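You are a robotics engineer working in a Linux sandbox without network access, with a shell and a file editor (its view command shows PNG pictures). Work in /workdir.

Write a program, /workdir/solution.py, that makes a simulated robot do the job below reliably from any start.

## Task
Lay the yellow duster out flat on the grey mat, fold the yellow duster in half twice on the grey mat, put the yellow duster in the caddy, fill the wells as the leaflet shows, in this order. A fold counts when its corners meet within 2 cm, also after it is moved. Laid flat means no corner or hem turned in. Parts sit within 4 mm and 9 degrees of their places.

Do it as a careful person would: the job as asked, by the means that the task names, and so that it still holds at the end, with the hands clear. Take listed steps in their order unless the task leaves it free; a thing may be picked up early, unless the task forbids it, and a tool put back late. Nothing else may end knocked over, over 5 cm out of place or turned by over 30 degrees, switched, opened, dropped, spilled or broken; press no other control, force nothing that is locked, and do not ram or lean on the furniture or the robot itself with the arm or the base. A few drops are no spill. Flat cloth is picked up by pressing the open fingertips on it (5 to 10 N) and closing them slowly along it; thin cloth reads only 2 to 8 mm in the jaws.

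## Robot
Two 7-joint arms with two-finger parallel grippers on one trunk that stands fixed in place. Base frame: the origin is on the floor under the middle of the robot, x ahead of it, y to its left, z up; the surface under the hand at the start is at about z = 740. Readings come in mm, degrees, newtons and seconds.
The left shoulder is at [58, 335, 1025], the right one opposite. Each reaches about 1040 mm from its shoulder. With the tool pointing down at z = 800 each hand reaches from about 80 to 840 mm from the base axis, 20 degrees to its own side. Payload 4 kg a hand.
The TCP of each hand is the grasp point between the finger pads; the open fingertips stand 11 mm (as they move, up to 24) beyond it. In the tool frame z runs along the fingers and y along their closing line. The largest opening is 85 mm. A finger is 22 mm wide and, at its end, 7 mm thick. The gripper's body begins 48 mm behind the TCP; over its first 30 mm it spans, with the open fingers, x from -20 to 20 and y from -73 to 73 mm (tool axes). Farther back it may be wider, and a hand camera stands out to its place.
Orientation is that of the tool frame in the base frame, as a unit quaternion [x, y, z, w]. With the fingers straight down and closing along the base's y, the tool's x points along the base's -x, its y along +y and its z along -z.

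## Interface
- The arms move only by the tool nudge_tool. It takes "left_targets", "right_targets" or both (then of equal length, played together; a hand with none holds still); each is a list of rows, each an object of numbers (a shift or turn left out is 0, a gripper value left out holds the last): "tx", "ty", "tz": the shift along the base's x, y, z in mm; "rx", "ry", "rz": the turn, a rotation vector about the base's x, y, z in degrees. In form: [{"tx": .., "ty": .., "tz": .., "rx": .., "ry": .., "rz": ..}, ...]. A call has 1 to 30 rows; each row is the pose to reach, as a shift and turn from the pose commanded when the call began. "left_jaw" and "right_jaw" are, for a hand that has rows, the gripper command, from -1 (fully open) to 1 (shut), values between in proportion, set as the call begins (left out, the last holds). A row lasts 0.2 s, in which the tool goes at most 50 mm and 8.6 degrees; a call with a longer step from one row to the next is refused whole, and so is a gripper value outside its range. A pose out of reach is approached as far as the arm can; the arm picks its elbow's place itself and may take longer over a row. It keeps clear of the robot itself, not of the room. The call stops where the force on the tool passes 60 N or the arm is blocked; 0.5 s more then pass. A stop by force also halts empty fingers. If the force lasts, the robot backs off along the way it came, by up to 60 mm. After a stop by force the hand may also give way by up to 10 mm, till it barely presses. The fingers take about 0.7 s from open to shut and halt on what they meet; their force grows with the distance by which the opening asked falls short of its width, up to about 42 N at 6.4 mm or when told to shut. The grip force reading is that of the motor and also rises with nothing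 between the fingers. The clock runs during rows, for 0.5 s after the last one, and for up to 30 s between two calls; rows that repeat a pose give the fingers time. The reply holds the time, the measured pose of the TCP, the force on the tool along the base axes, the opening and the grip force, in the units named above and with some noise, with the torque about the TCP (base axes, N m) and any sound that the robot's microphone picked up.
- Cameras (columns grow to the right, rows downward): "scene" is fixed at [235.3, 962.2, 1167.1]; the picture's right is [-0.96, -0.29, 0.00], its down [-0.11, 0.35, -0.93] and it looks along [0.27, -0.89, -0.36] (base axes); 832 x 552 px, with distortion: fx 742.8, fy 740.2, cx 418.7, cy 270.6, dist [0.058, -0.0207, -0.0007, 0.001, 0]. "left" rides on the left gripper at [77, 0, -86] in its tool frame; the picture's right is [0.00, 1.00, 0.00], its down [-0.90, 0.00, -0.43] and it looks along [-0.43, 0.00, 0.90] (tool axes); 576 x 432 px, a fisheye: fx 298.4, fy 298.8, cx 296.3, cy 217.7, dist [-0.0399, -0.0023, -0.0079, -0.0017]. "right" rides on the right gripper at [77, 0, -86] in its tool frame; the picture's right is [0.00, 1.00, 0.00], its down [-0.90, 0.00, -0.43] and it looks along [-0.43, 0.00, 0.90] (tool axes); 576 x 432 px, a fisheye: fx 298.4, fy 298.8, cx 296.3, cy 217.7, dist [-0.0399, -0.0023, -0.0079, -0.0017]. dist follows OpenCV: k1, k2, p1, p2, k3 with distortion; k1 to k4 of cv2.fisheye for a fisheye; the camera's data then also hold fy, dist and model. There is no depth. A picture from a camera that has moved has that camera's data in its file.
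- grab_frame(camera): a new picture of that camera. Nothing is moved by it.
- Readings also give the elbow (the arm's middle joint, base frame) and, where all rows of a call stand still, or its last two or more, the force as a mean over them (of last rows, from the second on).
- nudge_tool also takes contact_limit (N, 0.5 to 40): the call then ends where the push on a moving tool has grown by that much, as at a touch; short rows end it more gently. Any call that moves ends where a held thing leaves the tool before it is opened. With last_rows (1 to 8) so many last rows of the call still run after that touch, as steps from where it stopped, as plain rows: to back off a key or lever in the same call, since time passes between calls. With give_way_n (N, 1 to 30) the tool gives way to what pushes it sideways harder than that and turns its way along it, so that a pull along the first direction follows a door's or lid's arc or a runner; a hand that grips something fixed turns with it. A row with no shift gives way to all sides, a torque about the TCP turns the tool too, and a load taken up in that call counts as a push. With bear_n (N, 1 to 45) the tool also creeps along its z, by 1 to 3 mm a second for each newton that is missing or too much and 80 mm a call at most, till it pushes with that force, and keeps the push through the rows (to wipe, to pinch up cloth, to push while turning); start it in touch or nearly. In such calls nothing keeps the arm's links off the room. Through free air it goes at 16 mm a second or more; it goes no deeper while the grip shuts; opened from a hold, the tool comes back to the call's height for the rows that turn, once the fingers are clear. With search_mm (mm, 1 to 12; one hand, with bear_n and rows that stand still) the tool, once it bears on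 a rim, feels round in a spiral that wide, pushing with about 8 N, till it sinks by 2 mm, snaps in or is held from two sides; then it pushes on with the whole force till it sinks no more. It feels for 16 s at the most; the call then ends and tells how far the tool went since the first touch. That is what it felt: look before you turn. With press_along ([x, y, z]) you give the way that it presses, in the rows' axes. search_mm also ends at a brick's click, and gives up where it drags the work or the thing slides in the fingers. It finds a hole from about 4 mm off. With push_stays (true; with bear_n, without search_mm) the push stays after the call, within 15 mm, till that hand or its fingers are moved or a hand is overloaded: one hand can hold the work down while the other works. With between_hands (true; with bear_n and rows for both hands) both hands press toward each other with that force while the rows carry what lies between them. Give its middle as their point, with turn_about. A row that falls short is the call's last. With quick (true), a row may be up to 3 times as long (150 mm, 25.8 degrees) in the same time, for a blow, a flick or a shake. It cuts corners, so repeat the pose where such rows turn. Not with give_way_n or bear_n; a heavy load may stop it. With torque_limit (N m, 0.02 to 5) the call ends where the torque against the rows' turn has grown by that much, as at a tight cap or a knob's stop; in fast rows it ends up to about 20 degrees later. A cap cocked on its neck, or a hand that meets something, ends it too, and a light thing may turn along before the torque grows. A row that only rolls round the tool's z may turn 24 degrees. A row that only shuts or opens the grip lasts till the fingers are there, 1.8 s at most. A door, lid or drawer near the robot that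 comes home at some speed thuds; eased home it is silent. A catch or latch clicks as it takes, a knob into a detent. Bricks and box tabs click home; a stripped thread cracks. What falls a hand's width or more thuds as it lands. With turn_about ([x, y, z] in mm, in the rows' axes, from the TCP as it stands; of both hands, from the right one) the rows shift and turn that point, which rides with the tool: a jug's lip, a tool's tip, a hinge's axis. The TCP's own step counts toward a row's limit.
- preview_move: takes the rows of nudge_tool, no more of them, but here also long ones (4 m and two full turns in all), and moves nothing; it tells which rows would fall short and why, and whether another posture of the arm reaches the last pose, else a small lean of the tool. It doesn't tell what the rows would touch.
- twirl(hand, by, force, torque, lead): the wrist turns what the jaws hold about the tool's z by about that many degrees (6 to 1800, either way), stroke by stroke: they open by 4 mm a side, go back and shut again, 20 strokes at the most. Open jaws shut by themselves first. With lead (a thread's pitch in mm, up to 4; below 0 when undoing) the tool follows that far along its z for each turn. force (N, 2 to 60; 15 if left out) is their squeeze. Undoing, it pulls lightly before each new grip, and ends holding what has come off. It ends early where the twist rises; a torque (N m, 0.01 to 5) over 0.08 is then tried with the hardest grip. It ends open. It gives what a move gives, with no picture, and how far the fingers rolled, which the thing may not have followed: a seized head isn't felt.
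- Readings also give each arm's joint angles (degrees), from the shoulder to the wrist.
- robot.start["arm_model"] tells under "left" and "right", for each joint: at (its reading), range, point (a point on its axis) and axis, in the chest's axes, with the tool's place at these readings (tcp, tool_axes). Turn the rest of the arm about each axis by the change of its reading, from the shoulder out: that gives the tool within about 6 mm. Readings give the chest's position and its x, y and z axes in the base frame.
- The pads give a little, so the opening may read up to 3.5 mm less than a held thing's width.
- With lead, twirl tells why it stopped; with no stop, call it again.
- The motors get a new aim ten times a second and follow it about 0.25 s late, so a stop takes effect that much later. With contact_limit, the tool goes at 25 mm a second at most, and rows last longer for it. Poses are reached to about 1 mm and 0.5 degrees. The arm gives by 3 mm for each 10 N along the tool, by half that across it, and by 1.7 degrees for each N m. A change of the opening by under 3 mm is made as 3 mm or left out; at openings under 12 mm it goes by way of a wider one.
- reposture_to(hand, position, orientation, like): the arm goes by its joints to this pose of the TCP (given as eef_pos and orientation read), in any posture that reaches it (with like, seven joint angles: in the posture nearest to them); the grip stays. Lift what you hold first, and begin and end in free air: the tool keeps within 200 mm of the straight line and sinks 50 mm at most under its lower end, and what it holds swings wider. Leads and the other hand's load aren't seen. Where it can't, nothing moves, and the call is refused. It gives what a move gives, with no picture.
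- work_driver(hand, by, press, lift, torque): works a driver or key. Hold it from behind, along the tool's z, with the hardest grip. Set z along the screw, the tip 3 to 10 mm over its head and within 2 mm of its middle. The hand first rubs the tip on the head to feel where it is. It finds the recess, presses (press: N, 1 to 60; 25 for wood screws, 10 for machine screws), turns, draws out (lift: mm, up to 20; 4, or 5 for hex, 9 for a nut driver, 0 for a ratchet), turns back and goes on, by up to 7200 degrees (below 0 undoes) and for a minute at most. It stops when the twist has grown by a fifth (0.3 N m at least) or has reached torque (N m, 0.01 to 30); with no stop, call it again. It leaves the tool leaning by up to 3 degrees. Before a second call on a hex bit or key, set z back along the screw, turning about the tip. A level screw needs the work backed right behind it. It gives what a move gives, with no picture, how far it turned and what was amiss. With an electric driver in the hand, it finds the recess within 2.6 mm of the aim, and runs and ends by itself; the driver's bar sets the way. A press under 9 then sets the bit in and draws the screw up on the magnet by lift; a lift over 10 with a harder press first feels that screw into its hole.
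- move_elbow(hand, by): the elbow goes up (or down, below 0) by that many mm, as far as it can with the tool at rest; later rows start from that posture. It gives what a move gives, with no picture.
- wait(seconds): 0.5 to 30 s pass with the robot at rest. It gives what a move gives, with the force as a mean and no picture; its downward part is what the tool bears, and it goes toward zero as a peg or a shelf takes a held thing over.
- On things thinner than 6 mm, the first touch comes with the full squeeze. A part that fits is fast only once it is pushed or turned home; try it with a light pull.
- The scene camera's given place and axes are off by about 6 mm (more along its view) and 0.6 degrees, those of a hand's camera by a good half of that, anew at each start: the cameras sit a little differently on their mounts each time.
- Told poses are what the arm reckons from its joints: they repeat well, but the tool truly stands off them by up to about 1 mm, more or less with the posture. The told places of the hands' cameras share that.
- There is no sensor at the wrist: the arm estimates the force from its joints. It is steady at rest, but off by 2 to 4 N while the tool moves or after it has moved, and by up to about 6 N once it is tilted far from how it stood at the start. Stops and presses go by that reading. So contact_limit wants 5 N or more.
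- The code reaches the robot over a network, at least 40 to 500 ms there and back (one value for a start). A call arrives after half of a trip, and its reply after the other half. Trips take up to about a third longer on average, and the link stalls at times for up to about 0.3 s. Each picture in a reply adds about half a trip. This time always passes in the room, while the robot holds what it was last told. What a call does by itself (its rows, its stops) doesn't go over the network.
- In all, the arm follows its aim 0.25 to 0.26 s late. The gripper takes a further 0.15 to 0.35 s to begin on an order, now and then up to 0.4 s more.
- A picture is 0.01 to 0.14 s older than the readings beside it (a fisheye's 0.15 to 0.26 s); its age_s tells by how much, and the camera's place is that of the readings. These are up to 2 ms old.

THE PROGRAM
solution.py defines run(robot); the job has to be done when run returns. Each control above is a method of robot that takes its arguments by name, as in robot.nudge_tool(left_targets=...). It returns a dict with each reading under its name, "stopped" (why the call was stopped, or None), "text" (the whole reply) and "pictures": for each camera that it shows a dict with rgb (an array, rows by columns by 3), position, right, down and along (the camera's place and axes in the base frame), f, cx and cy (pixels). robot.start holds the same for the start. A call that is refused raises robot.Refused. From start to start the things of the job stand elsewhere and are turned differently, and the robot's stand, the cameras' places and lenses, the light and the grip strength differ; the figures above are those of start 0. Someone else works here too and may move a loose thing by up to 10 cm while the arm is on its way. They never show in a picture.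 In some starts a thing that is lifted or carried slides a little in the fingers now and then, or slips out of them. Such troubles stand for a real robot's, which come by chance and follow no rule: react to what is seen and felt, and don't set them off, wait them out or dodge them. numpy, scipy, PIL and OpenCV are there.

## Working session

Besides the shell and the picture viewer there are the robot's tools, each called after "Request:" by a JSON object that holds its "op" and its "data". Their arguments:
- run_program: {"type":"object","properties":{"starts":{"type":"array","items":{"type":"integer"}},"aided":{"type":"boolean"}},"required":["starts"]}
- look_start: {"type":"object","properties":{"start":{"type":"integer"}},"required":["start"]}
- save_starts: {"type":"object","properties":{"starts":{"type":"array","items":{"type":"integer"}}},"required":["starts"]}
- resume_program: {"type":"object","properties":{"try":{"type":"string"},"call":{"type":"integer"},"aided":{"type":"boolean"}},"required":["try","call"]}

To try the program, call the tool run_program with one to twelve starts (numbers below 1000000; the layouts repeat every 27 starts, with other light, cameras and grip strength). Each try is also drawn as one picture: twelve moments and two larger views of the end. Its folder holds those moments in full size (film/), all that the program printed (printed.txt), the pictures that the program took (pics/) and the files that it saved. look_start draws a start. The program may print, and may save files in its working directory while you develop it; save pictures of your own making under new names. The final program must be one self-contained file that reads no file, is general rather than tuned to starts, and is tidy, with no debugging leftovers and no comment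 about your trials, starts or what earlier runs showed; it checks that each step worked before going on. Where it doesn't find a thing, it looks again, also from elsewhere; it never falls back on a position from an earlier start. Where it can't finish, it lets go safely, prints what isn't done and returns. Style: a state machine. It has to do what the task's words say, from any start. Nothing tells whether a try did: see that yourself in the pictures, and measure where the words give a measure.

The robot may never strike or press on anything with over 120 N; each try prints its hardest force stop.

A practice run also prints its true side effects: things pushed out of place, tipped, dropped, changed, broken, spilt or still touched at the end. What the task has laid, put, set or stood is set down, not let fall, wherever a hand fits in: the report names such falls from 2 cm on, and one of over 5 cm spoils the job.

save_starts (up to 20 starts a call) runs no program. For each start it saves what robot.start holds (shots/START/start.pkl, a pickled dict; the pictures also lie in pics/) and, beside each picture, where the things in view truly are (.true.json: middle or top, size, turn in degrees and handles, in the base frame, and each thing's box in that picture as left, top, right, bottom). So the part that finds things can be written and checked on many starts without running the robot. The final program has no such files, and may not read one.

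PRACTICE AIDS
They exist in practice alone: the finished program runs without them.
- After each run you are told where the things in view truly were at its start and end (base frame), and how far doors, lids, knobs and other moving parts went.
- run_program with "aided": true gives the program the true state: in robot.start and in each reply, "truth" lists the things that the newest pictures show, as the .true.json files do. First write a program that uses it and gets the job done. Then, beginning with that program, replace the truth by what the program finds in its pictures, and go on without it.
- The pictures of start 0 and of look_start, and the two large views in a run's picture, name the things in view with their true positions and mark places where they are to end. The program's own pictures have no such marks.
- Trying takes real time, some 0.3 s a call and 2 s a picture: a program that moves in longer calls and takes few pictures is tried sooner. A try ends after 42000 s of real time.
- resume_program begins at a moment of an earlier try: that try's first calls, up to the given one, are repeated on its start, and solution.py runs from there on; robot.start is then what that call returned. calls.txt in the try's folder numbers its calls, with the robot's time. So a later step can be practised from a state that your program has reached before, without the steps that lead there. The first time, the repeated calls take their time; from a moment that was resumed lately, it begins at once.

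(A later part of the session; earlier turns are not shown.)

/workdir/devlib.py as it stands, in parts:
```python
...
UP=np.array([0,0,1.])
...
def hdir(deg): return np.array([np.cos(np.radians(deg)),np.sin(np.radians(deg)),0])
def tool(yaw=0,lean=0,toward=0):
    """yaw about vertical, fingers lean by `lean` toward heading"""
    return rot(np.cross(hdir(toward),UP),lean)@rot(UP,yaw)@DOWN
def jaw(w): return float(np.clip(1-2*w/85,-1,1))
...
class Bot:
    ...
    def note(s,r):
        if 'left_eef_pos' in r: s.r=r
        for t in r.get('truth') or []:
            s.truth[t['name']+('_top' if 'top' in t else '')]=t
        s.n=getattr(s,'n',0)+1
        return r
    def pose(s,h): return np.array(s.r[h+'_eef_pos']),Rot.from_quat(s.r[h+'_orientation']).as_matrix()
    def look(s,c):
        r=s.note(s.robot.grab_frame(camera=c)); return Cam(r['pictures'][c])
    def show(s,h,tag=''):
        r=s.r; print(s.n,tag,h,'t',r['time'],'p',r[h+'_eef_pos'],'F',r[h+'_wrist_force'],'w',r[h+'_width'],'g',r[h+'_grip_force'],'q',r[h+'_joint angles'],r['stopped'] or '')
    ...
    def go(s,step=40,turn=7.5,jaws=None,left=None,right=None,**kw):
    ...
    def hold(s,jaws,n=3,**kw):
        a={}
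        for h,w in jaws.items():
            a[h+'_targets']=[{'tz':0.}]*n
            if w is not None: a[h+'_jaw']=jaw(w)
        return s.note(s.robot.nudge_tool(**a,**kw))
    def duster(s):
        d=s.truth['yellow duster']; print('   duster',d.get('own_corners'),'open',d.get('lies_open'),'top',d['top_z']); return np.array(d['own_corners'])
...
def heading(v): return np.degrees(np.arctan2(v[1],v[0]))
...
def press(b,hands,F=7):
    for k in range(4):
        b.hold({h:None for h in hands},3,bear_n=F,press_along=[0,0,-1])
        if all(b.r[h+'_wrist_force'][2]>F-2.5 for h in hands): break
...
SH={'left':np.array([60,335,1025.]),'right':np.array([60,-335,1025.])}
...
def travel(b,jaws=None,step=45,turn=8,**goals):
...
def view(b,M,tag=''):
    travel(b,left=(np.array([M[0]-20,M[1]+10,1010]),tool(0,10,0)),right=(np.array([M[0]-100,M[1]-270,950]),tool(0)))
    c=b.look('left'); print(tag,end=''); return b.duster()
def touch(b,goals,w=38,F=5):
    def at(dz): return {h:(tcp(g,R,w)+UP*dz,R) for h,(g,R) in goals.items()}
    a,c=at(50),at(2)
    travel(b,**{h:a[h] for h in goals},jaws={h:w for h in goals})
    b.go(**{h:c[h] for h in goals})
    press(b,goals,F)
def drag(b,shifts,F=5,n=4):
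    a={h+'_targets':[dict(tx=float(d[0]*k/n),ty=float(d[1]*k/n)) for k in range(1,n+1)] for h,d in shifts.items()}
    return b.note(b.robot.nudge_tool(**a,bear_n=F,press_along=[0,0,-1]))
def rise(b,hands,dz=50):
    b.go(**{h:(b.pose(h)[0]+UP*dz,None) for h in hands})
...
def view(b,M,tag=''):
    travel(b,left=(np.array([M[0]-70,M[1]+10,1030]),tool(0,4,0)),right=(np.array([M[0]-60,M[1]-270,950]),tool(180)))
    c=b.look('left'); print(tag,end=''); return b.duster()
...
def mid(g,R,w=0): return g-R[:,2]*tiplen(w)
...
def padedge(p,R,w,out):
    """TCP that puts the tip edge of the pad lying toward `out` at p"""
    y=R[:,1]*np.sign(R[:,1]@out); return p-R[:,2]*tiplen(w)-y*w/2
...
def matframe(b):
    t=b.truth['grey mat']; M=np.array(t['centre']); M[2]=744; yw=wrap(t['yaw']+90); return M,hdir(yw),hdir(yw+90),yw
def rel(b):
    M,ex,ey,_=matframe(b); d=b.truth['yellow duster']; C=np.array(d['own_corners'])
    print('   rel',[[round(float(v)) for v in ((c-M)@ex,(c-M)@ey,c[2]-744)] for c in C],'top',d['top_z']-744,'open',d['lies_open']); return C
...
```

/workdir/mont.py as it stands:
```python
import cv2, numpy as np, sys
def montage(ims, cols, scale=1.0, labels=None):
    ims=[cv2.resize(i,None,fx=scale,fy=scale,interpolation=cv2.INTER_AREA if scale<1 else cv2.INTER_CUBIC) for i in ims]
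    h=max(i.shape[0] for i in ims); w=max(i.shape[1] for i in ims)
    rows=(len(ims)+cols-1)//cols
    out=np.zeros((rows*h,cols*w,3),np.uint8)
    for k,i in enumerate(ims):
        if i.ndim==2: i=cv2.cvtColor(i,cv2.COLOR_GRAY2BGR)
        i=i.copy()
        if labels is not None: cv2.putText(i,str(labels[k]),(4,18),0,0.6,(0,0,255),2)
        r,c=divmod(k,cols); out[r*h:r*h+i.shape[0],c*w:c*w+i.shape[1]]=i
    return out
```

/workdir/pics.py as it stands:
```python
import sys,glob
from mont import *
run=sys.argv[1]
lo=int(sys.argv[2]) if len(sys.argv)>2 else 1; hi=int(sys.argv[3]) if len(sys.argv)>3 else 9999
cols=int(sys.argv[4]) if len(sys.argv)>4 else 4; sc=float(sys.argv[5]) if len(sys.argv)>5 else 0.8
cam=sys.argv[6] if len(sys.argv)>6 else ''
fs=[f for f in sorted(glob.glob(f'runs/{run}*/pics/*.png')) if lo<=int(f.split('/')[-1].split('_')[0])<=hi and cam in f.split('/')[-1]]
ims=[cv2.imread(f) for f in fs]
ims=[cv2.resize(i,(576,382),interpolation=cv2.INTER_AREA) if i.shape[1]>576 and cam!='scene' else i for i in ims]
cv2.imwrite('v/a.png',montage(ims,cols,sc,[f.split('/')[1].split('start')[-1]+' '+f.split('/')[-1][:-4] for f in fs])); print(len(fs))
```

View /workdir/v/a.png

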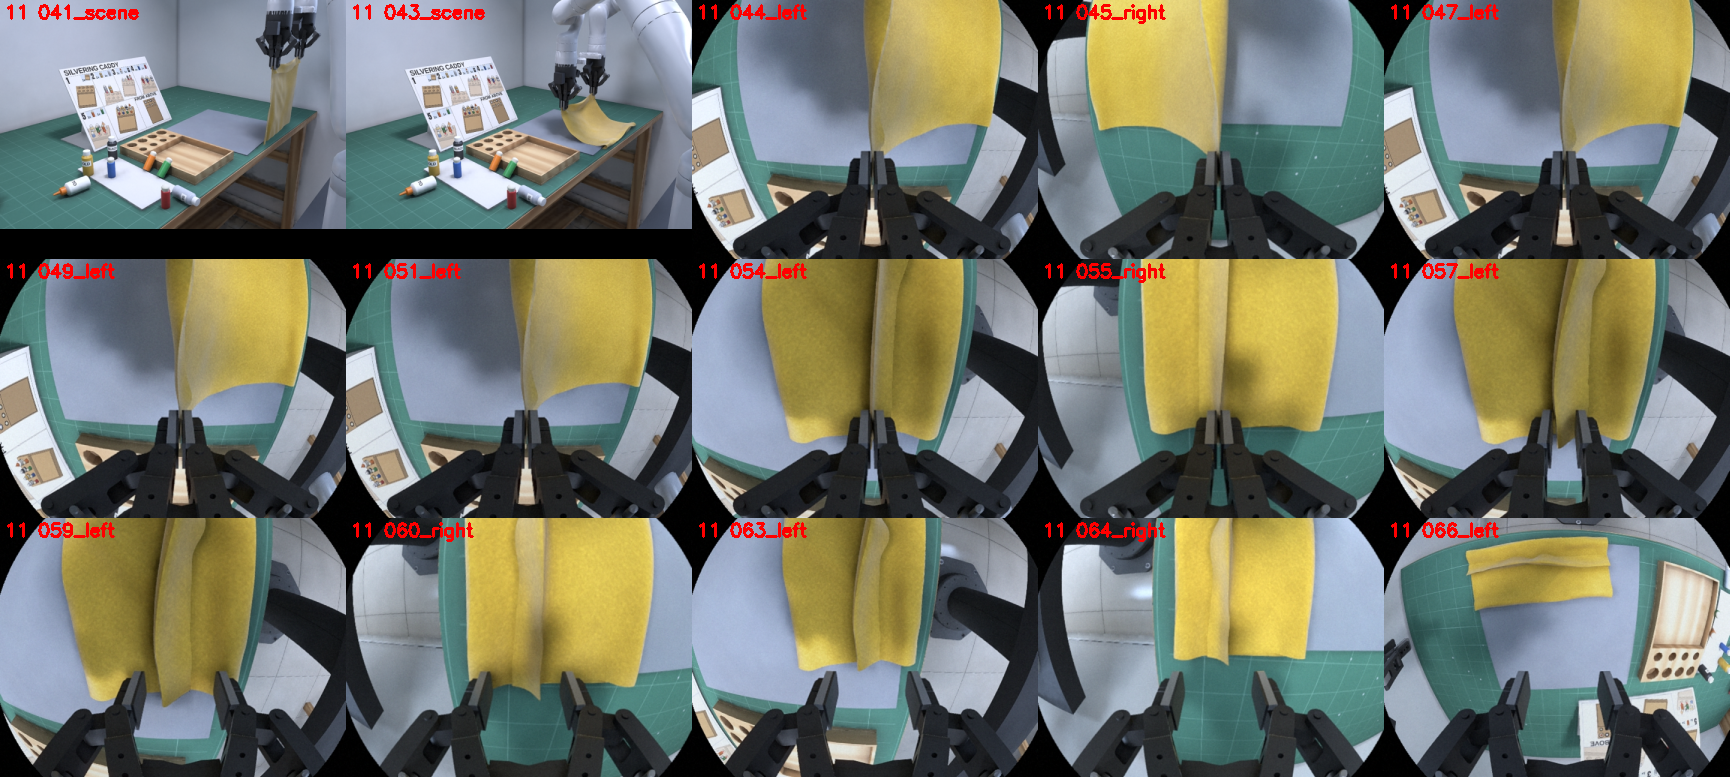

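```bash
cd /workdir; cat > solution.py <<'EOF'
import sys; sys.path.insert(0,'/workdir')
from devlib import *
def run(robot):
    b=Bot(robot); h='left'; b.hold({h:None},1); b.look('right'); C=rel(b)
    ey=hdir(94); ex=np.cross(ey,UP); yw=heading(ex)
    E=np.array([500,-141,744.]); lam=16; w=56; R=tool(yw+180,lam,yw+90); off=np.zeros(3); z0=7*np.sin(np.radians(lam))
    travel(b,right=([480,-420,950],tool(180)))
    at=lambda y,z,w=w: (padedge(E+ey*y+UP*z,R,w,-ey)+off,R)
    travel(b,**{h:at(-12,60)},jaws={h:w})
    b.go(**{h:at(-12,4)}); press(b,[h],4); b.show(h)
    dz=b.pose(h)[0][2]-at(-12,z0)[0][2]; print('dz',dz); off[2]=dz+1.2
    b.go(**{h:[at(-12,z0+1),at(-9,z0)]},step=2); b.look(h)
    for y,z in ((5,z0),(12,6),(18,12),(26,20),(32,26)):
        b.go(**{h:at(y,z)},step=1.5); b.show(h); b.look(h); rel(b)
    for w in (40,26,12,0):
        b.go(**{h:at(y,z,w)},step=3,jaws={h:w})
    b.show(h); b.look(h); rel(b)
    rise(b,[h],40); b.show(h); b.look(h); b.look('scene'); rel(b)
    B=np.array([531-30,220,746.]); R=lambda l: tool(180,l,90)
    at=lambda y,z,l=0: (mid(B+[0,y,z],R(l)),R(l))
    b.go(left=[at(-260,110),at(-170,125)],step=20); b.look('scene'); b.duster()
    b.go(left=[at(-60,110),at(10,80)],step=15); b.look('scene'); b.look(h); b.duster()
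    b.go(left=[at(55,45),at(70,12)],step=12); b.look('scene'); b.look(h); b.duster(); b.show(h)
    b.hold({h:24},3); b.look(h); b.duster()
    rise(b,[h],150); b.look(h); b.look('scene'); b.duster()
EOF
```

```text
(no output)
```

Request:
{"op": "resume_program", "data": {"try": "034_start11", "call": 87, "aided": true}}

```text
start 11: the program ran to its end; ended at 172 s after 39 calls; force stops 0; side effects: none; picture: runs/039_start11/film.png
truly, at the start (base frame, mm): yellow duster middle [735.0, -456.0, 741.0], its own corners [[940.0, -536.0, 741.0], [815.0, -261.0, 742.0], [538.0, -385.0, 741.0], [680.0, -540.0, 749.0]], 98% lying open; grey mat top [595.0, -100.0, 744.0], turned -86.0 degrees; caddy top [531.0, 220.0, 746.0], turned -90.0 degrees; caddy middle [580.0, 220.0, 755.0], turned -90.0 degrees; silver paint bottle middle [399.0, 395.0, 755.0], turned -94.0 degrees; gold paint bottle middle [690.0, 477.0, 783.0], turned -159.0 degrees; black paint bottle middle [715.0, 368.0, 783.0], turned -123.0 degrees; white glue bottle middle [648.0, 558.0, 757.0], turned -7.0 degrees; red paint dauber middle [423.0, 445.0, 770.0], turned -60.0 degrees; blue paint dauber middle [628.0, 443.0, 776.0], turned 170.0 degrees; green paint dauber middle [520.0, 338.0, 769.0], turned 103.0 degrees; orange paint dauber middle [580.0, 337.0, 770.0], turned 56.0 degrees; grey mat middle [595.0, -100.0, 742.0], turned -86.0 degrees; bottle board middle [595.0, 422.0, 743.0], turned -93.0 degrees
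truly, at the end (base frame, mm): yellow duster middle [526.0, 214.0, 751.0], its own corners [[432.0, 192.0, 747.0], [451.0, 153.0, 748.0], [443.0, 135.0, 747.0], [442.0, 165.0, 747.0]], 30% lying open; grey mat top [594.0, -98.0, 744.0], turned -87.0 degrees; caddy top [531.0, 220.0, 746.0], turned -90.0 degrees; caddy middle [580.0, 220.0, 755.0], turned -90.0 degrees; silver paint bottle middle [399.0, 395.0, 755.0], turned -94.0 degrees; gold paint bottle middle [690.0, 477.0, 783.0], turned -159.0 degrees; black paint bottle middle [715.0, 368.0, 783.0], turned -123.0 degrees; white glue bottle middle [648.0, 558.0, 757.0], turned -7.0 degrees; red paint dauber middle [423.0, 445.0, 770.0], turned -60.0 degrees; blue paint dauber middle [628.0, 443.0, 776.0], turned 170.0 degrees; green paint dauber middle [520.0, 338.0, 769.0], turned 103.0 degrees; orange paint dauber middle [580.0, 337.0, 770.0], turned 56.0 degrees; bottle board middle [595.0, 422.0, 743.0], turned -93.0 degrees; grey mat middle [594.0, -98.0, 742.0], turned -87.0 degrees; caddy leaflet middle [908.0, 171.0, 873.0], turned -87.0 degrees
   rel [[-137, 108, 4], [-119, 113, 1], [-138, 110, 1], [-136, 116, 4]] top 29.0 open 0.27
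6  left t 133.8 p [499.3, -131.2, 772.4] F [1.6, -0.4, 1.8] w 56.1 g 0.1 q [55.9, 72.6, 22.0, 33.6, -11.3, 88.0, -48.8] 
dz -0.13930398443608283
9  left t 138.4 p [498.4, -113.8, 773.3] F [2.4, -1.2, 1.1] w 56.1 g 0.0 q [56.4, 69.7, 22.2, 40.6, -10.5, 84.0, -47.6] 
   rel [[-136, 109, 4], [-119, 113, 1], [-138, 110, 1], [-136, 116, 4]] top 29.0 open 0.27
11  left t 140.8 p [497.9, -107.8, 778.0] F [1.7, -1.1, 1.3] w 56.1 g 0.1 q [56.4, 68.5, 22.2, 42.6, -10.4, 83.3, -47.5] 
   rel [[-137, 108, 4], [-119, 113, 1], [-138, 110, 1], [-136, 116, 4]] top 28.0 open 0.27
13  left t 143.1 p [496.7, -101.9, 783.3] F [1.2, -1.4, 0.5] w 56.1 g 0.0 q [56.5, 67.3, 22.3, 44.6, -10.2, 82.5, -47.0] 
   rel [[-137, 108, 4], [-119, 113, 1], [-138, 110, 1], [-136, 116, 4]] top 31.0 open 0.26
15  left t 145.8 p [497.0, -93.6, 792.3] F [1.5, -0.3, 0.2] w 56.1 g 0.0 q [56.1, 65.7, 22.1, 46.5, -9.9, 82.2, -45.8] 
   rel [[-137, 108, 4], [-119, 113, 1], [-138, 110, 1], [-136, 116, 4]] top 39.0 open 0.26
17  left t 148.1 p [496.3, -87.8, 797.2] F [1.4, -0.8, 0.0] w 56.1 g 0.2 q [56.1, 64.6, 22.2, 48.2, -9.6, 81.6, -45.3] 
   rel [[-137, 108, 5], [-119, 113, 1], [-138, 110, 1], [-136, 116, 4]] top 43.0 open 0.24
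22  left t 154.4 p [497.7, -115.7, 793.5] F [2.2, 0.3, 1.5] w 2.1 g 39.2 q [56.3, 68.3, 22.0, 39.9, -10.1, 85.8, -47.8] 
   rel [[-138, 107, 4], [-119, 112, 1], [-138, 110, 1], [-137, 115, 4]] top 38.0 open 0.25
24  left t 155.7 p [497.3, -115.2, 833.8] F [1.1, 0.0, 0.6] w 2.1 g 38.1 q [56.1, 65.9, 22.0, 37.7, -9.6, 90.3, -47.6] 
   rel [[-147, 82, 2], [-122, 106, 1], [-141, 104, 1], [-144, 95, 4]] top 79.0 open 0.23
   duster [[466.0, 92.0, 756.0], [467.0, 1.0, 744.0], [447.0, -1.0, 747.0], [450.0, 28.0, 745.0]] open 0.15 top 883.0
   duster [[431.0, 179.0, 747.0], [449.0, 136.0, 750.0], [439.0, 124.0, 757.0], [441.0, 149.0, 747.0]] open 0.24 top 839.0
   duster [[432.0, 192.0, 747.0], [451.0, 153.0, 748.0], [443.0, 135.0, 747.0], [442.0, 165.0, 747.0]] open 0.3 top 781.0
34  left t 166.6 p [501.6, 290.9, 781.5] F [0.8, -0.1, 0.8] w 2.1 g 39.1 q [15.1, 39.7, 15.4, 106.8, -17.4, 35.8, 11.3] 
   duster [[432.0, 192.0, 747.0], [451.0, 153.0, 748.0], [443.0, 135.0, 747.0], [442.0, 165.0, 747.0]] open 0.3 top 781.0
   duster [[432.0, 192.0, 747.0], [451.0, 153.0, 748.0], [443.0, 135.0, 747.0], [442.0, 165.0, 747.0]] open 0.3 top 781.0
```

```bash
cd /workdir; cut -c1-200 runs/039_start11/printed.txt | head -8; python pics.py 039 116 200 5 0.6
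```

```text
   rel [[-137, 108, 4], [-119, 113, 1], [-138, 110, 1], [-136, 116, 4]] top 29.0 open 0.27
6  left t 133.8 p [499.3, -131.2, 772.4] F [1.6, -0.4, 1.8] w 56.1 g 0.1 q [55.9, 72.6, 22.0, 33.6, -11.3, 88.0, -48.8] 
dz -0.13930398443608283
9  left t 138.4 p [498.4, -113.8, 773.3] F [2.4, -1.2, 1.1] w 56.1 g 0.0 q [56.4, 69.7, 22.2, 40.6, -10.5, 84.0, -47.6] 
   rel [[-136, 109, 4], [-119, 113, 1], [-138, 110, 1], [-136, 116, 4]] top 29.0 open 0.27
11  left t 140.8 p [497.9, -107.8, 778.0] F [1.7, -1.1, 1.3] w 56.1 g 0.1 q [56.4, 68.5, 22.2, 42.6, -10.4, 83.3, -47.5] 
   rel [[-137, 108, 4], [-119, 113, 1], [-138, 110, 1], [-136, 116, 4]] top 28.0 open 0.27
13  left t 143.1 p [496.7, -101.9, 783.3] F [1.2, -1.4, 0.5] w 56.1 g 0.0 q [56.5, 67.3, 22.3, 44.6, -10.2, 82.5, -47.0] 
18
```

View /workdir/v/a.png

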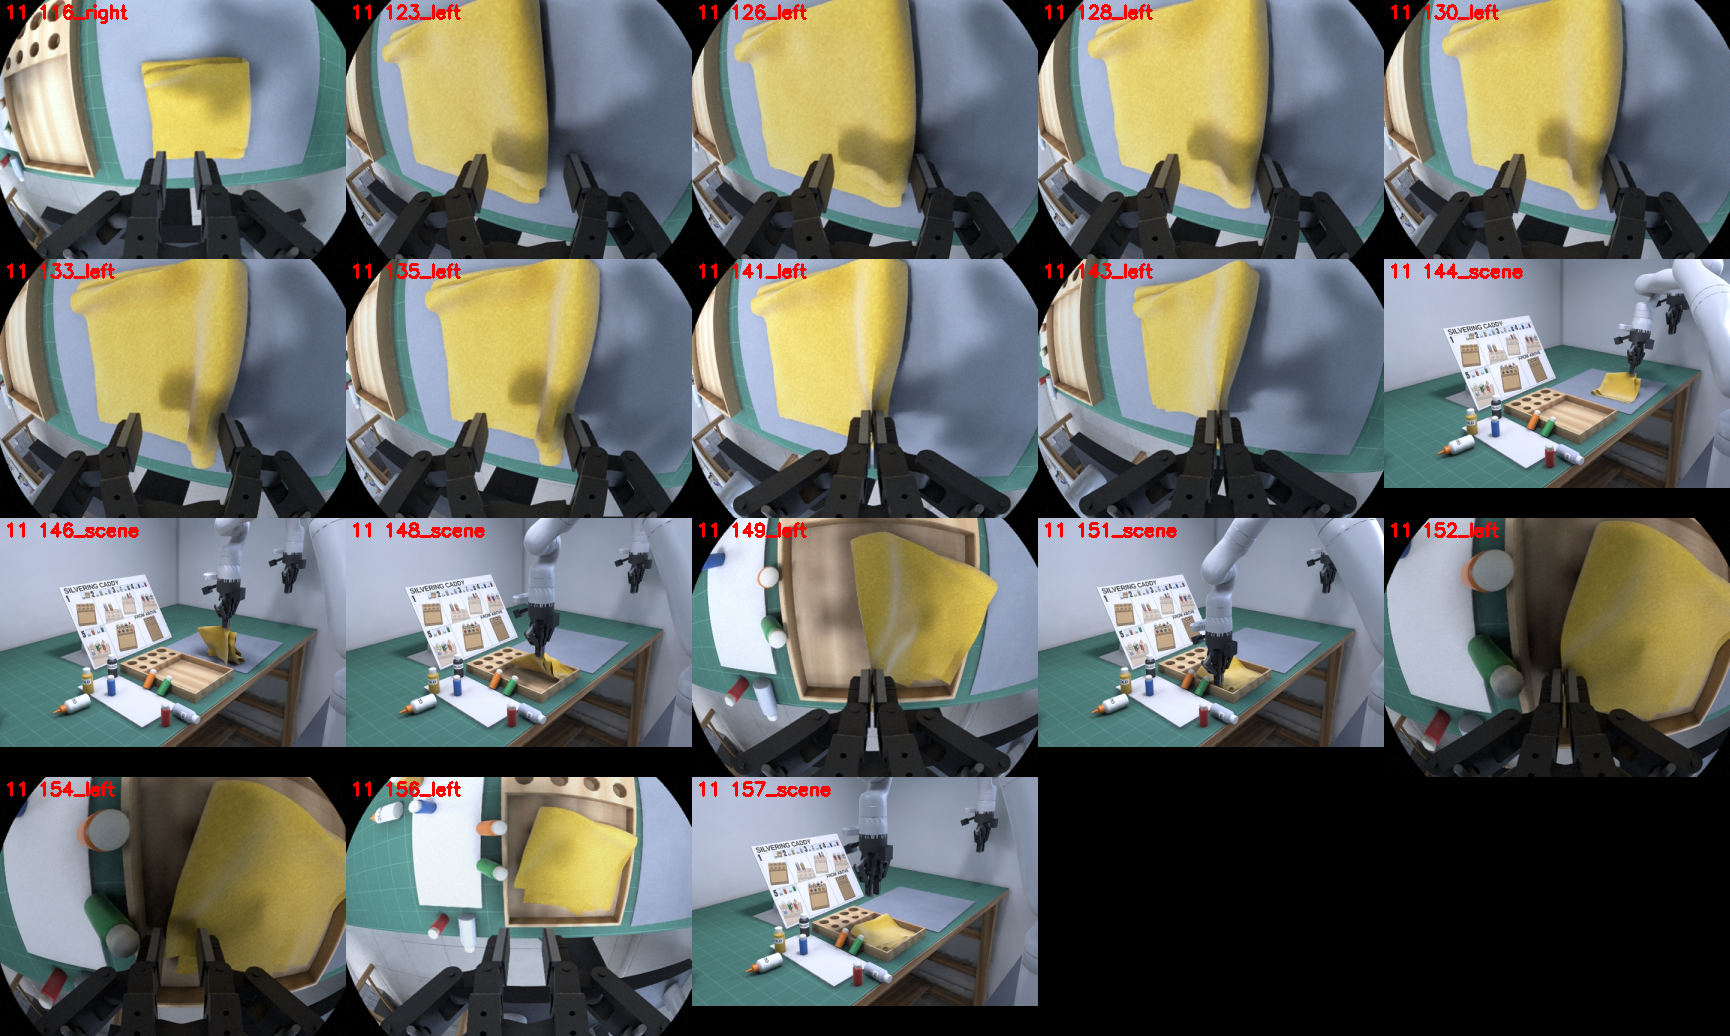

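```bash
cd /workdir; tail -16 runs/038_start11/calls.txt; cat > solution.py <<'EOF'
import sys; sys.path.insert(0,'/workdir')
from devlib import *
def run(robot):
    b=Bot(robot); b.hold({'left':None},1); b.look('left')
    M,ex,ey,yw=matframe(b); C=rel(b)
    press(b,SH,7); b.look('left'); rel(b)
    w0=2
    for w in (12,22,32,42):
        d=-ex*(w-w0)/2; w0=w
        a={h+'_targets':[dict(tx=float(d[0]*k),ty=float(d[1]*k)) for k in (0,.6,1,1)] for h in SH}
        b.note(robot.nudge_tool(**a,left_jaw=jaw(w),right_jaw=jaw(w),bear_n=7,press_along=[0,0,-1]))
        for h in SH: p=b.pose(h)[0]-M; print(h,round(p@ex,1),round(p[2],1),b.r[h+'_wrist_force'],b.r[h+'_width'],b.r['time'])
        b.look('left'); b.look('right'); rel(b)
    rise(b,SH); b.look('left'); b.look('right'); rel(b)
    view(b,M); rel(b)
EOF
```

```text
39 66.8 s grab_frame
40 67.9 s nudge_tool
41 68.1 s grab_frame
42 72.6 s nudge_tool
43 72.8 s grab_frame
44 73.2 s grab_frame
45 75.1 s nudge_tool
46 75.3 s grab_frame
47 76.8 s nudge_tool
48 77.1 s grab_frame
49 77.4 s grab_frame
50 78.9 s nudge_tool
51 79.1 s grab_frame
52 79.5 s grab_frame
53 83.1 s nudge_tool
54 83.4 s grab_frame
```

Request:
{"op": "resume_program", "data": {"try": "038_start11", "call": 44, "aided": true}}

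```text
start 11: the program ran to its end; ended at 93 s after 21 calls; force stops 0; side effects: none; picture: runs/040_start11/film.png
truly, at the start (base frame, mm): yellow duster middle [735.0, -456.0, 741.0], its own corners [[940.0, -536.0, 741.0], [815.0, -261.0, 742.0], [538.0, -385.0, 741.0], [680.0, -540.0, 749.0]], 98% lying open; grey mat top [595.0, -100.0, 744.0], turned -86.0 degrees; caddy top [531.0, 220.0, 746.0], turned -90.0 degrees; caddy middle [580.0, 220.0, 755.0], turned -90.0 degrees; silver paint bottle middle [399.0, 395.0, 755.0], turned -94.0 degrees; gold paint bottle middle [690.0, 477.0, 783.0], turned -159.0 degrees; black paint bottle middle [715.0, 368.0, 783.0], turned -123.0 degrees; white glue bottle middle [648.0, 558.0, 757.0], turned -7.0 degrees; red paint dauber middle [423.0, 445.0, 770.0], turned -60.0 degrees; blue paint dauber middle [628.0, 443.0, 776.0], turned 170.0 degrees; green paint dauber middle [520.0, 338.0, 769.0], turned 103.0 degrees; orange paint dauber middle [580.0, 337.0, 770.0], turned 56.0 degrees; grey mat middle [595.0, -100.0, 742.0], turned -86.0 degrees; bottle board middle [595.0, 422.0, 743.0], turned -93.0 degrees
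truly, at the end (base frame, mm): yellow duster middle [464.0, -147.0, 748.0], its own corners [[412.0, -304.0, 741.0], [402.0, -5.0, 741.0], [410.0, -7.0, 747.0], [420.0, -301.0, 747.0]], 48% lying open; grey mat top [595.0, -100.0, 744.0], turned -86.0 degrees; caddy top [531.0, 220.0, 746.0], turned -90.0 degrees; caddy middle [580.0, 220.0, 755.0], turned -90.0 degrees; silver paint bottle middle [399.0, 395.0, 755.0], turned -94.0 degrees; gold paint bottle middle [690.0, 477.0, 783.0], turned -159.0 degrees; black paint bottle middle [715.0, 368.0, 783.0], turned -123.0 degrees; white glue bottle middle [648.0, 558.0, 757.0], turned -7.0 degrees; red paint dauber middle [423.0, 445.0, 770.0], turned -60.0 degrees; blue paint dauber middle [628.0, 443.0, 776.0], turned 170.0 degrees; green paint dauber middle [520.0, 338.0, 769.0], turned 103.0 degrees; orange paint dauber middle [580.0, 337.0, 770.0], turned 56.0 degrees; grey mat middle [595.0, -100.0, 742.0], turned -86.0 degrees
   rel [[-191, -190, -3], [-180, 108, -3], [-151, 108, 2], [-160, -189, 0]] top 26.0 open 0.48
   rel [[-191, -190, -3], [-180, 108, -3], [-151, 107, 2], [-161, -189, 1]] top 23.0 open 0.47
left -139.8 25.9 [4.6, 0.5, 6.4] 12.9 78.5
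right -148.2 25.9 [4.0, 1.1, 6.3] 12.3 78.5
   rel [[-191, -191, -3], [-180, 108, -3], [-154, 107, 1], [-167, -189, 2]] top 26.0 open 0.47
left -143.1 25.6 [5.9, 1.4, 6.6] 21.9 81.3
right -152.5 25.6 [2.8, 0.8, 8.5] 22.5 81.3
   rel [[-191, -191, -3], [-180, 108, -3], [-163, 108, 1], [-177, -189, 1]] top 24.0 open 0.47
left -148.9 24.8 [5.1, 1.1, 6.6] 32.7 84.0
right -158.8 25.2 [1.6, 0.4, 6.7] 32.1 84.0
   rel [[-195, -191, -3], [-181, 108, -3], [-171, 108, 1], [-188, -189, 2]] top 20.0 open 0.48
left -154.2 23.8 [4.0, 0.7, 7.3] 42.0 86.7
right -163.6 23.5 [2.2, 0.5, 8.5] 42.3 86.7
   rel [[-195, -191, -3], [-187, 108, -3], [-174, 108, 1], [-188, -189, 0]] top 21.0 open 0.48
   rel [[-197, -191, -3], [-186, 108, -3], [-178, 106, 3], [-189, -188, 3]] top 25.0 open 0.48
   duster [[412.0, -304.0, 741.0], [402.0, -5.0, 741.0], [410.0, -7.0, 747.0], [420.0, -301.0, 747.0]] open 0.48 top 769.0
   rel [[-197, -191, -3], [-186, 108, -3], [-178, 106, 3], [-189, -188, 3]] top 25.0 open 0.48
```

```bash
cd /workdir; cut -c1-200 runs/040_start11/printed.txt | head -4; python pics.py 040 57 200 5 0.6
```

```text
   rel [[-191, -190, -3], [-180, 108, -3], [-151, 108, 2], [-160, -189, 0]] top 26.0 open 0.48
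   rel [[-191, -190, -3], [-180, 108, -3], [-151, 107, 2], [-161, -189, 1]] top 23.0 open 0.47
left -139.8 25.9 [4.6, 0.5, 6.4] 12.9 78.5
right -148.2 25.9 [4.0, 1.1, 6.3] 12.3 78.5
14
```

View /workdir/v/a.png

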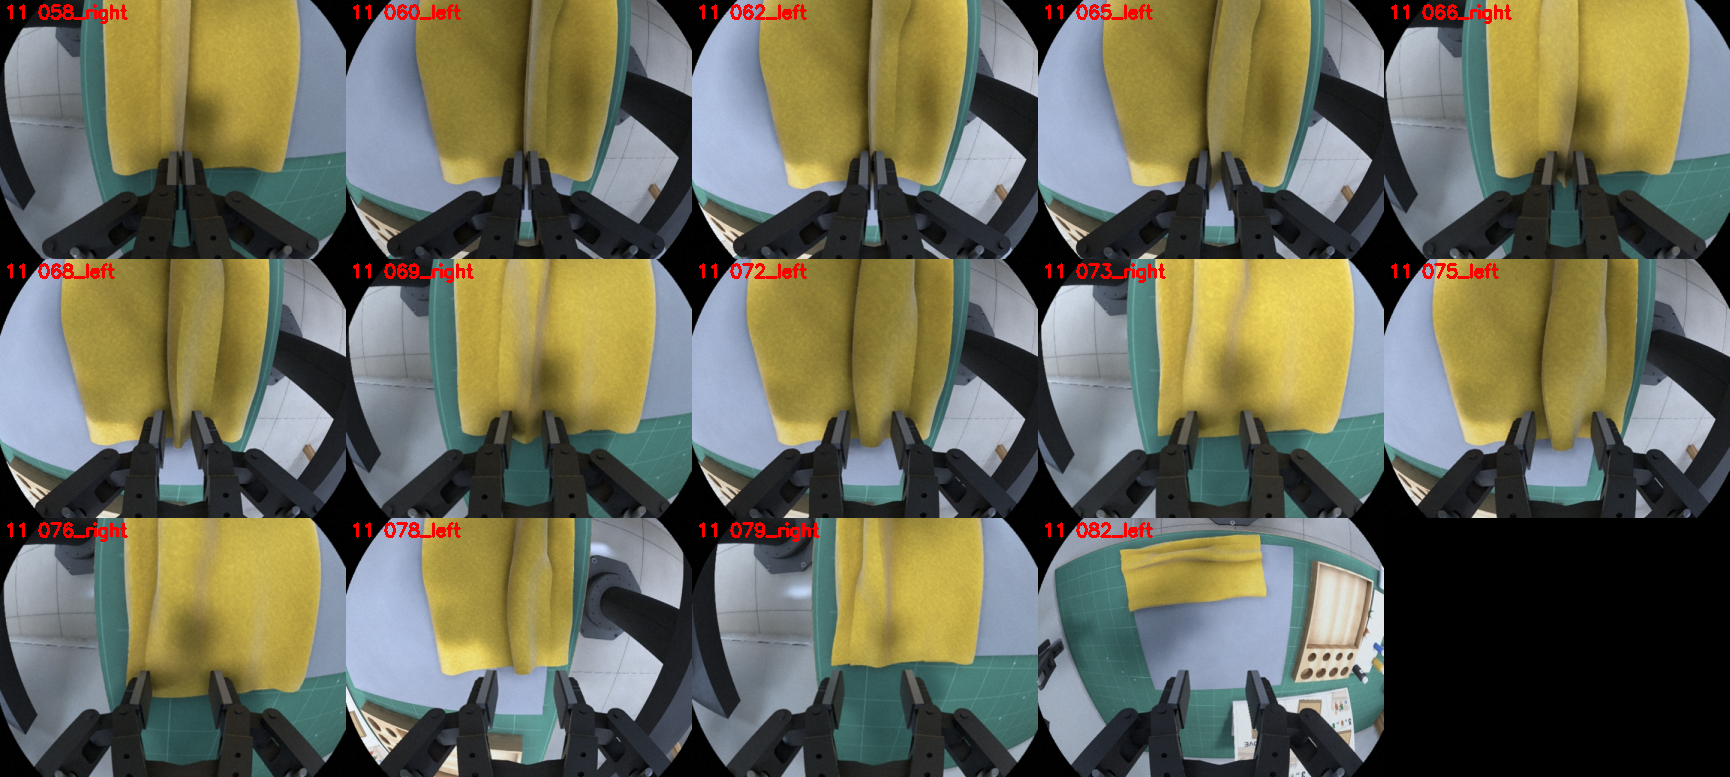

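```bash
cd /workdir; cat > solution.py <<'EOF'
import sys; sys.path.insert(0,'/workdir')
from devlib import *
def run(robot):
    b=Bot(robot); b.hold({'left':None},1); b.look('left')
    M,ex,ey,yw=matframe(b); C=rel(b); ic=18
    D=lambda v: dict(zip(SH,v)); sg=D((1,-1)); K=D((2,3)); T=D((1,0))
    R=lambda h,l=0: tool(yw+180-90*sg[h],l,yw)
    g={h:C[K[h]]+ex*28-ey*ic*sg[h] for h in SH}
    for h in SH: g[h][2]=745
    touch(b,{h:(g[h],R(h)) for h in SH},0,5)
    for h in SH: b.show(h)
    drag(b,{h:ex*(-186-(C[K[h]]-M)@ex) for h in SH},4,6)
    for h in SH: b.show(h)
    off={h:UP*(b.pose(h)[0][2]+.3*b.r[h+'_wrist_force'][2]-24.2-745) for h in SH}; print(off)
    rise(b,SH,30); b.look('left'); b.look('right'); C=rel(b); M,ex,ey,yw=matframe(b)
    lam=10; w=44; z0=-4+7*np.sin(np.radians(lam))+.8
    E={h:M-ex*180+ey*((C[K[h]]-M)@ey-ic*sg[h]) for h in SH}
    at=lambda x,z,w=w: {h:(padedge(E[h]+ex*x+UP*z,R(h,lam),w,-ex)+off[h],R(h,lam)) for h in SH}
    b.go(**at(-13,25),jaws=D((w,w))); b.go(**at(-13,z0),step=6)
    for h in SH: b.show(h)
    for x,z in ((1,z0),(5,1),(12,6),(20,14)):
        b.go(**at(x,z),step=1.5); b.look('left'); b.look('right'); rel(b)
    for w in (28,14,0):
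        b.go(**at(x,z,w),step=3,jaws=D((w,w)))
    for h in SH: b.show(h)
    b.look('left'); b.look('right'); C=rel(b)
    tip={h:b.pose(h)[0]+b.pose(h)[1][:,2]*24.2 for h in SH}
    dep={h:C[K[h]][2]-tip[h][2] for h in SH}; side={h:(tip[h]-C[K[h]])@ey for h in SH}; print(dep,side)
    at=lambda h,x,z,l=0: (mid(M+ex*x+ey*(sg[h]*150-35+side[h])+UP*z,R(h,l)),R(h,l)); L=296
    b.go(**{h:[at(h,-140,100),at(h,-135,L+14)] for h in SH},step=20); b.look('scene'); rel(b)
    b.go(**{h:[at(h,-125,L+2),at(h,70,L-170)] for h in SH},step=15); b.look('scene'); b.look('left'); b.look('right'); C=rel(b)
    t={h:C[T[h]]+ey*side[h] for h in SH}
    for h in SH: t[h][2]=745
    fin=lambda h,x,z,l: (mid(t[h]+ex*x+UP*z,R(h,l)),R(h,l))
    b.go(**{h:[fin(h,110,95,0),fin(h,45,50,10),fin(h,14,18,20),fin(h,9,7,20)] for h in SH},step=15,turn=5)
    b.look('left'); b.look('right'); rel(b)
    b.go(**{h:fin(h,-2,10,20) for h in SH},jaws={h:30 for h in SH},step=4); b.look('left'); b.look('right'); rel(b)
    b.go(**{h:[fin(h,-14,20,20),fin(h,-30,60,10)] for h in SH},step=10); b.look('left'); b.look('right'); rel(b)
    view(b,M); rel(b)
EOF
```

```text
(no output)
```

Request:
{"op": "resume_program", "data": {"try": "013_start11", "call": 23, "aided": true}}

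```text
start 11: the program ran to its end; ended at 96 s after 45 calls; force stops 0; side effects: none; picture: runs/041_start11/film.png
truly, at the start (base frame, mm): yellow duster middle [735.0, -456.0, 741.0], its own corners [[940.0, -536.0, 741.0], [815.0, -261.0, 742.0], [538.0, -385.0, 741.0], [680.0, -540.0, 749.0]], 98% lying open; grey mat top [595.0, -100.0, 744.0], turned -86.0 degrees; caddy top [531.0, 220.0, 746.0], turned -90.0 degrees; caddy middle [580.0, 220.0, 755.0], turned -90.0 degrees; silver paint bottle middle [399.0, 395.0, 755.0], turned -94.0 degrees; gold paint bottle middle [690.0, 477.0, 783.0], turned -159.0 degrees; black paint bottle middle [715.0, 368.0, 783.0], turned -123.0 degrees; white glue bottle middle [648.0, 558.0, 757.0], turned -7.0 degrees; red paint dauber middle [423.0, 445.0, 770.0], turned -60.0 degrees; blue paint dauber middle [628.0, 443.0, 776.0], turned 170.0 degrees; green paint dauber middle [520.0, 338.0, 769.0], turned 103.0 degrees; orange paint dauber middle [580.0, 337.0, 770.0], turned 56.0 degrees; grey mat middle [595.0, -100.0, 742.0], turned -86.0 degrees; bottle board middle [595.0, 422.0, 743.0], turned -93.0 degrees
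truly, at the end (base frame, mm): yellow duster middle [546.0, -153.0, 746.0], its own corners [[491.0, -311.0, 741.0], [461.0, -14.0, 745.0], [458.0, -19.0, 749.0], [494.0, -311.0, 741.0]], 51% lying open; grey mat top [595.0, -100.0, 744.0], turned -86.0 degrees; caddy top [531.0, 220.0, 746.0], turned -90.0 degrees; caddy middle [580.0, 220.0, 755.0], turned -90.0 degrees; silver paint bottle middle [399.0, 395.0, 755.0], turned -94.0 degrees; gold paint bottle middle [690.0, 477.0, 783.0], turned -159.0 degrees; black paint bottle middle [715.0, 368.0, 783.0], turned -123.0 degrees; white glue bottle middle [648.0, 558.0, 757.0], turned -7.0 degrees; red paint dauber middle [423.0, 445.0, 770.0], turned -60.0 degrees; blue paint dauber middle [628.0, 443.0, 776.0], turned 170.0 degrees; green paint dauber middle [520.0, 338.0, 769.0], turned 103.0 degrees; orange paint dauber middle [580.0, 337.0, 770.0], turned 56.0 degrees; grey mat middle [595.0, -100.0, 742.0], turned -86.0 degrees
   rel [[148, -158, 1], [151, 144, 2], [-145, 157, 1], [-151, -140, 1]] top 5.0 open 1.0
5  left t 48.0 p [468.3, 30.3, 768.9] F [-0.5, 2.1, 5.4] w 0.0 g 30.4 q [36.3, 45.9, 0.2, 93.7, -0.2, 40.3, 50.0] 
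5  right t 48.0 p [481.3, -229.4, 769.1] F [0.5, -1.0, 5.2] w 0.0 g 28.1 q [2.5, 41.5, -15.9, 108.3, 19.7, 33.0, 62.6] 
6  left t 49.9 p [430.3, 27.4, 769.1] F [4.5, 0.4, 2.7] w 0.0 g 30.0 q [39.1, 43.4, 0.1, 99.9, -0.1, 36.4, 47.3] 
6  right t 49.9 p [449.7, -231.4, 769.1] F [2.4, 0.5, 3.0] w 0.0 g 28.5 q [3.2, 38.9, -15.3, 114.8, 20.3, 28.4, 60.7] 
{'left': array([0.  , 0.  , 0.71]), 'right': array([0. , 0. , 0.8])}
   rel [[121, -152, 1], [120, 148, 2], [-181, 155, 1], [-182, -139, 0]] top 5.0 open 1.0
11  left t 55.0 p [410.8, 24.8, 768.4] F [1.2, 0.2, 2.1] w 44.7 g 0.1 q [51.7, 40.3, 8.2, 110.1, 6.2, 23.5, 34.8] 
11  right t 55.0 p [428.5, -232.2, 767.6] F [1.4, -1.0, 0.0] w 44.4 g 0.2 q [13.7, 34.3, -3.4, 128.5, 27.4, 8.5, 50.7] 
   rel [[121, -152, 1], [120, 148, 2], [-179, 155, 1], [-180, -139, 1]] top 7.0 open 1.0
   rel [[121, -152, 1], [120, 148, 2], [-176, 156, 3], [-173, -139, 2]] top 9.0 open 1.0
   rel [[121, -152, 1], [120, 148, 2], [-168, 155, 8], [-167, -139, 8]] top 12.0 open 1.0
   rel [[121, -152, 1], [120, 148, 2], [-160, 156, 17], [-162, -135, 25]] top 25.0 open 0.99
26  left t 70.6 p [421.9, 25.2, 782.4] F [2.7, -0.7, 2.2] w 1.5 g 38.8 q [49.9, 39.1, 7.3, 108.1, 6.7, 26.6, 35.8] 
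26  right t 70.6 p [439.1, -231.7, 783.2] F [-0.3, 0.3, -1.3] w 1.5 g 38.9 q [10.6, 32.7, -7.2, 126.1, 27.0, 13.1, 52.2] 
   rel [[121, -152, 1], [120, 148, 2], [-160, 155, 16], [-163, -134, 28]] top 28.0 open 1.0
{'left': np.float64(1.4326479504020426), 'right': np.float64(12.639470474133532)} {'left': np.float64(-17.457670260626223), 'right': np.float64(13.475286939350958)}
   rel [[-119, -201, 19], [-146, 92, 12], [-135, 114, 312], [-135, -185, 322]] top 322.0 open 0.06
   rel [[-117, -203, -3], [-128, 95, 2], [70, 114, 127], [70, -184, 138]] top 138.0 open 0.67
   rel [[-118, -203, -3], [-127, 95, 3], [-119, 95, 9], [-113, -203, 20]] top 28.0 open 0.47
   rel [[-118, -203, -3], [-128, 95, 1], [-131, 90, 5], [-115, -203, -3]] top 18.0 open 0.51
   rel [[-118, -203, -3], [-128, 95, 1], [-131, 90, 5], [-115, -203, -3]] top 18.0 open 0.51
   duster [[491.0, -311.0, 741.0], [461.0, -14.0, 745.0], [458.0, -19.0, 749.0], [494.0, -311.0, 741.0]] open 0.51 top 762.0
   rel [[-118, -203, -3], [-128, 95, 1], [-131, 90, 5], [-115, -203, -3]] top 18.0 open 0.51
```

```bash
cd /workdir; cut -c1-200 runs/041_start11/printed.txt | head -14; python pics.py 041 35 200 6 0.5
```

```text
   rel [[148, -158, 1], [151, 144, 2], [-145, 157, 1], [-151, -140, 1]] top 5.0 open 1.0
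5  left t 48.0 p [468.3, 30.3, 768.9] F [-0.5, 2.1, 5.4] w 0.0 g 30.4 q [36.3, 45.9, 0.2, 93.7, -0.2, 40.3, 50.0] 
5  right t 48.0 p [481.3, -229.4, 769.1] F [0.5, -1.0, 5.2] w 0.0 g 28.1 q [2.5, 41.5, -15.9, 108.3, 19.7, 33.0, 62.6] 
6  left t 49.9 p [430.3, 27.4, 769.1] F [4.5, 0.4, 2.7] w 0.0 g 30.0 q [39.1, 43.4, 0.1, 99.9, -0.1, 36.4, 47.3] 
6  right t 49.9 p [449.7, -231.4, 769.1] F [2.4, 0.5, 3.0] w 0.0 g 28.5 q [3.2, 38.9, -15.3, 114.8, 20.3, 28.4, 60.7] 
{'left': array([0.  , 0.  , 0.71]), 'right': array([0. , 0. , 0.8])}
   rel [[121, -152, 1], [120, 148, 2], [-181, 155, 1], [-182, -139, 0]] top 5.0 open 1.0
11  left t 55.0 p [410.8, 24.8, 768.4] F [1.2, 0.2, 2.1] w 44.7 g 0.1 q [51.7, 40.3, 8.2, 110.1, 6.2, 23.5, 34.8] 
11  right t 55.0 p [428.5, -232.2, 767.6] F [1.4, -1.0, 0.0] w 44.4 g 0.2 q [13.7, 34.3, -3.4, 128.5, 27.4, 8.5, 50.7] 
   rel [[121, -152, 1], [120, 148, 2], [-179, 155, 1], [-180, -139, 1]] top 7.0 open 1.0
   rel [[121, -152, 1], [120, 148, 2], [-176, 156, 3], [-173, -139, 2]] top 9.0 open 1.0
   rel [[121, -152, 1], [120, 148, 2], [-168, 155, 8], [-167, -139, 8]] top 12.0 open 1.0
   rel [[121, -152, 1], [120, 148, 2], [-160, 156, 17], [-162, -135, 25]] top 25.0 open 0.99
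26  left t 70.6 p [421.9, 25.2, 782.4] F [2.7, -0.7, 2.2] w 1.5 g 38.8 q [49.9, 39.1, 7.3, 108.1, 6.7, 26.6, 35.8] 
23
```

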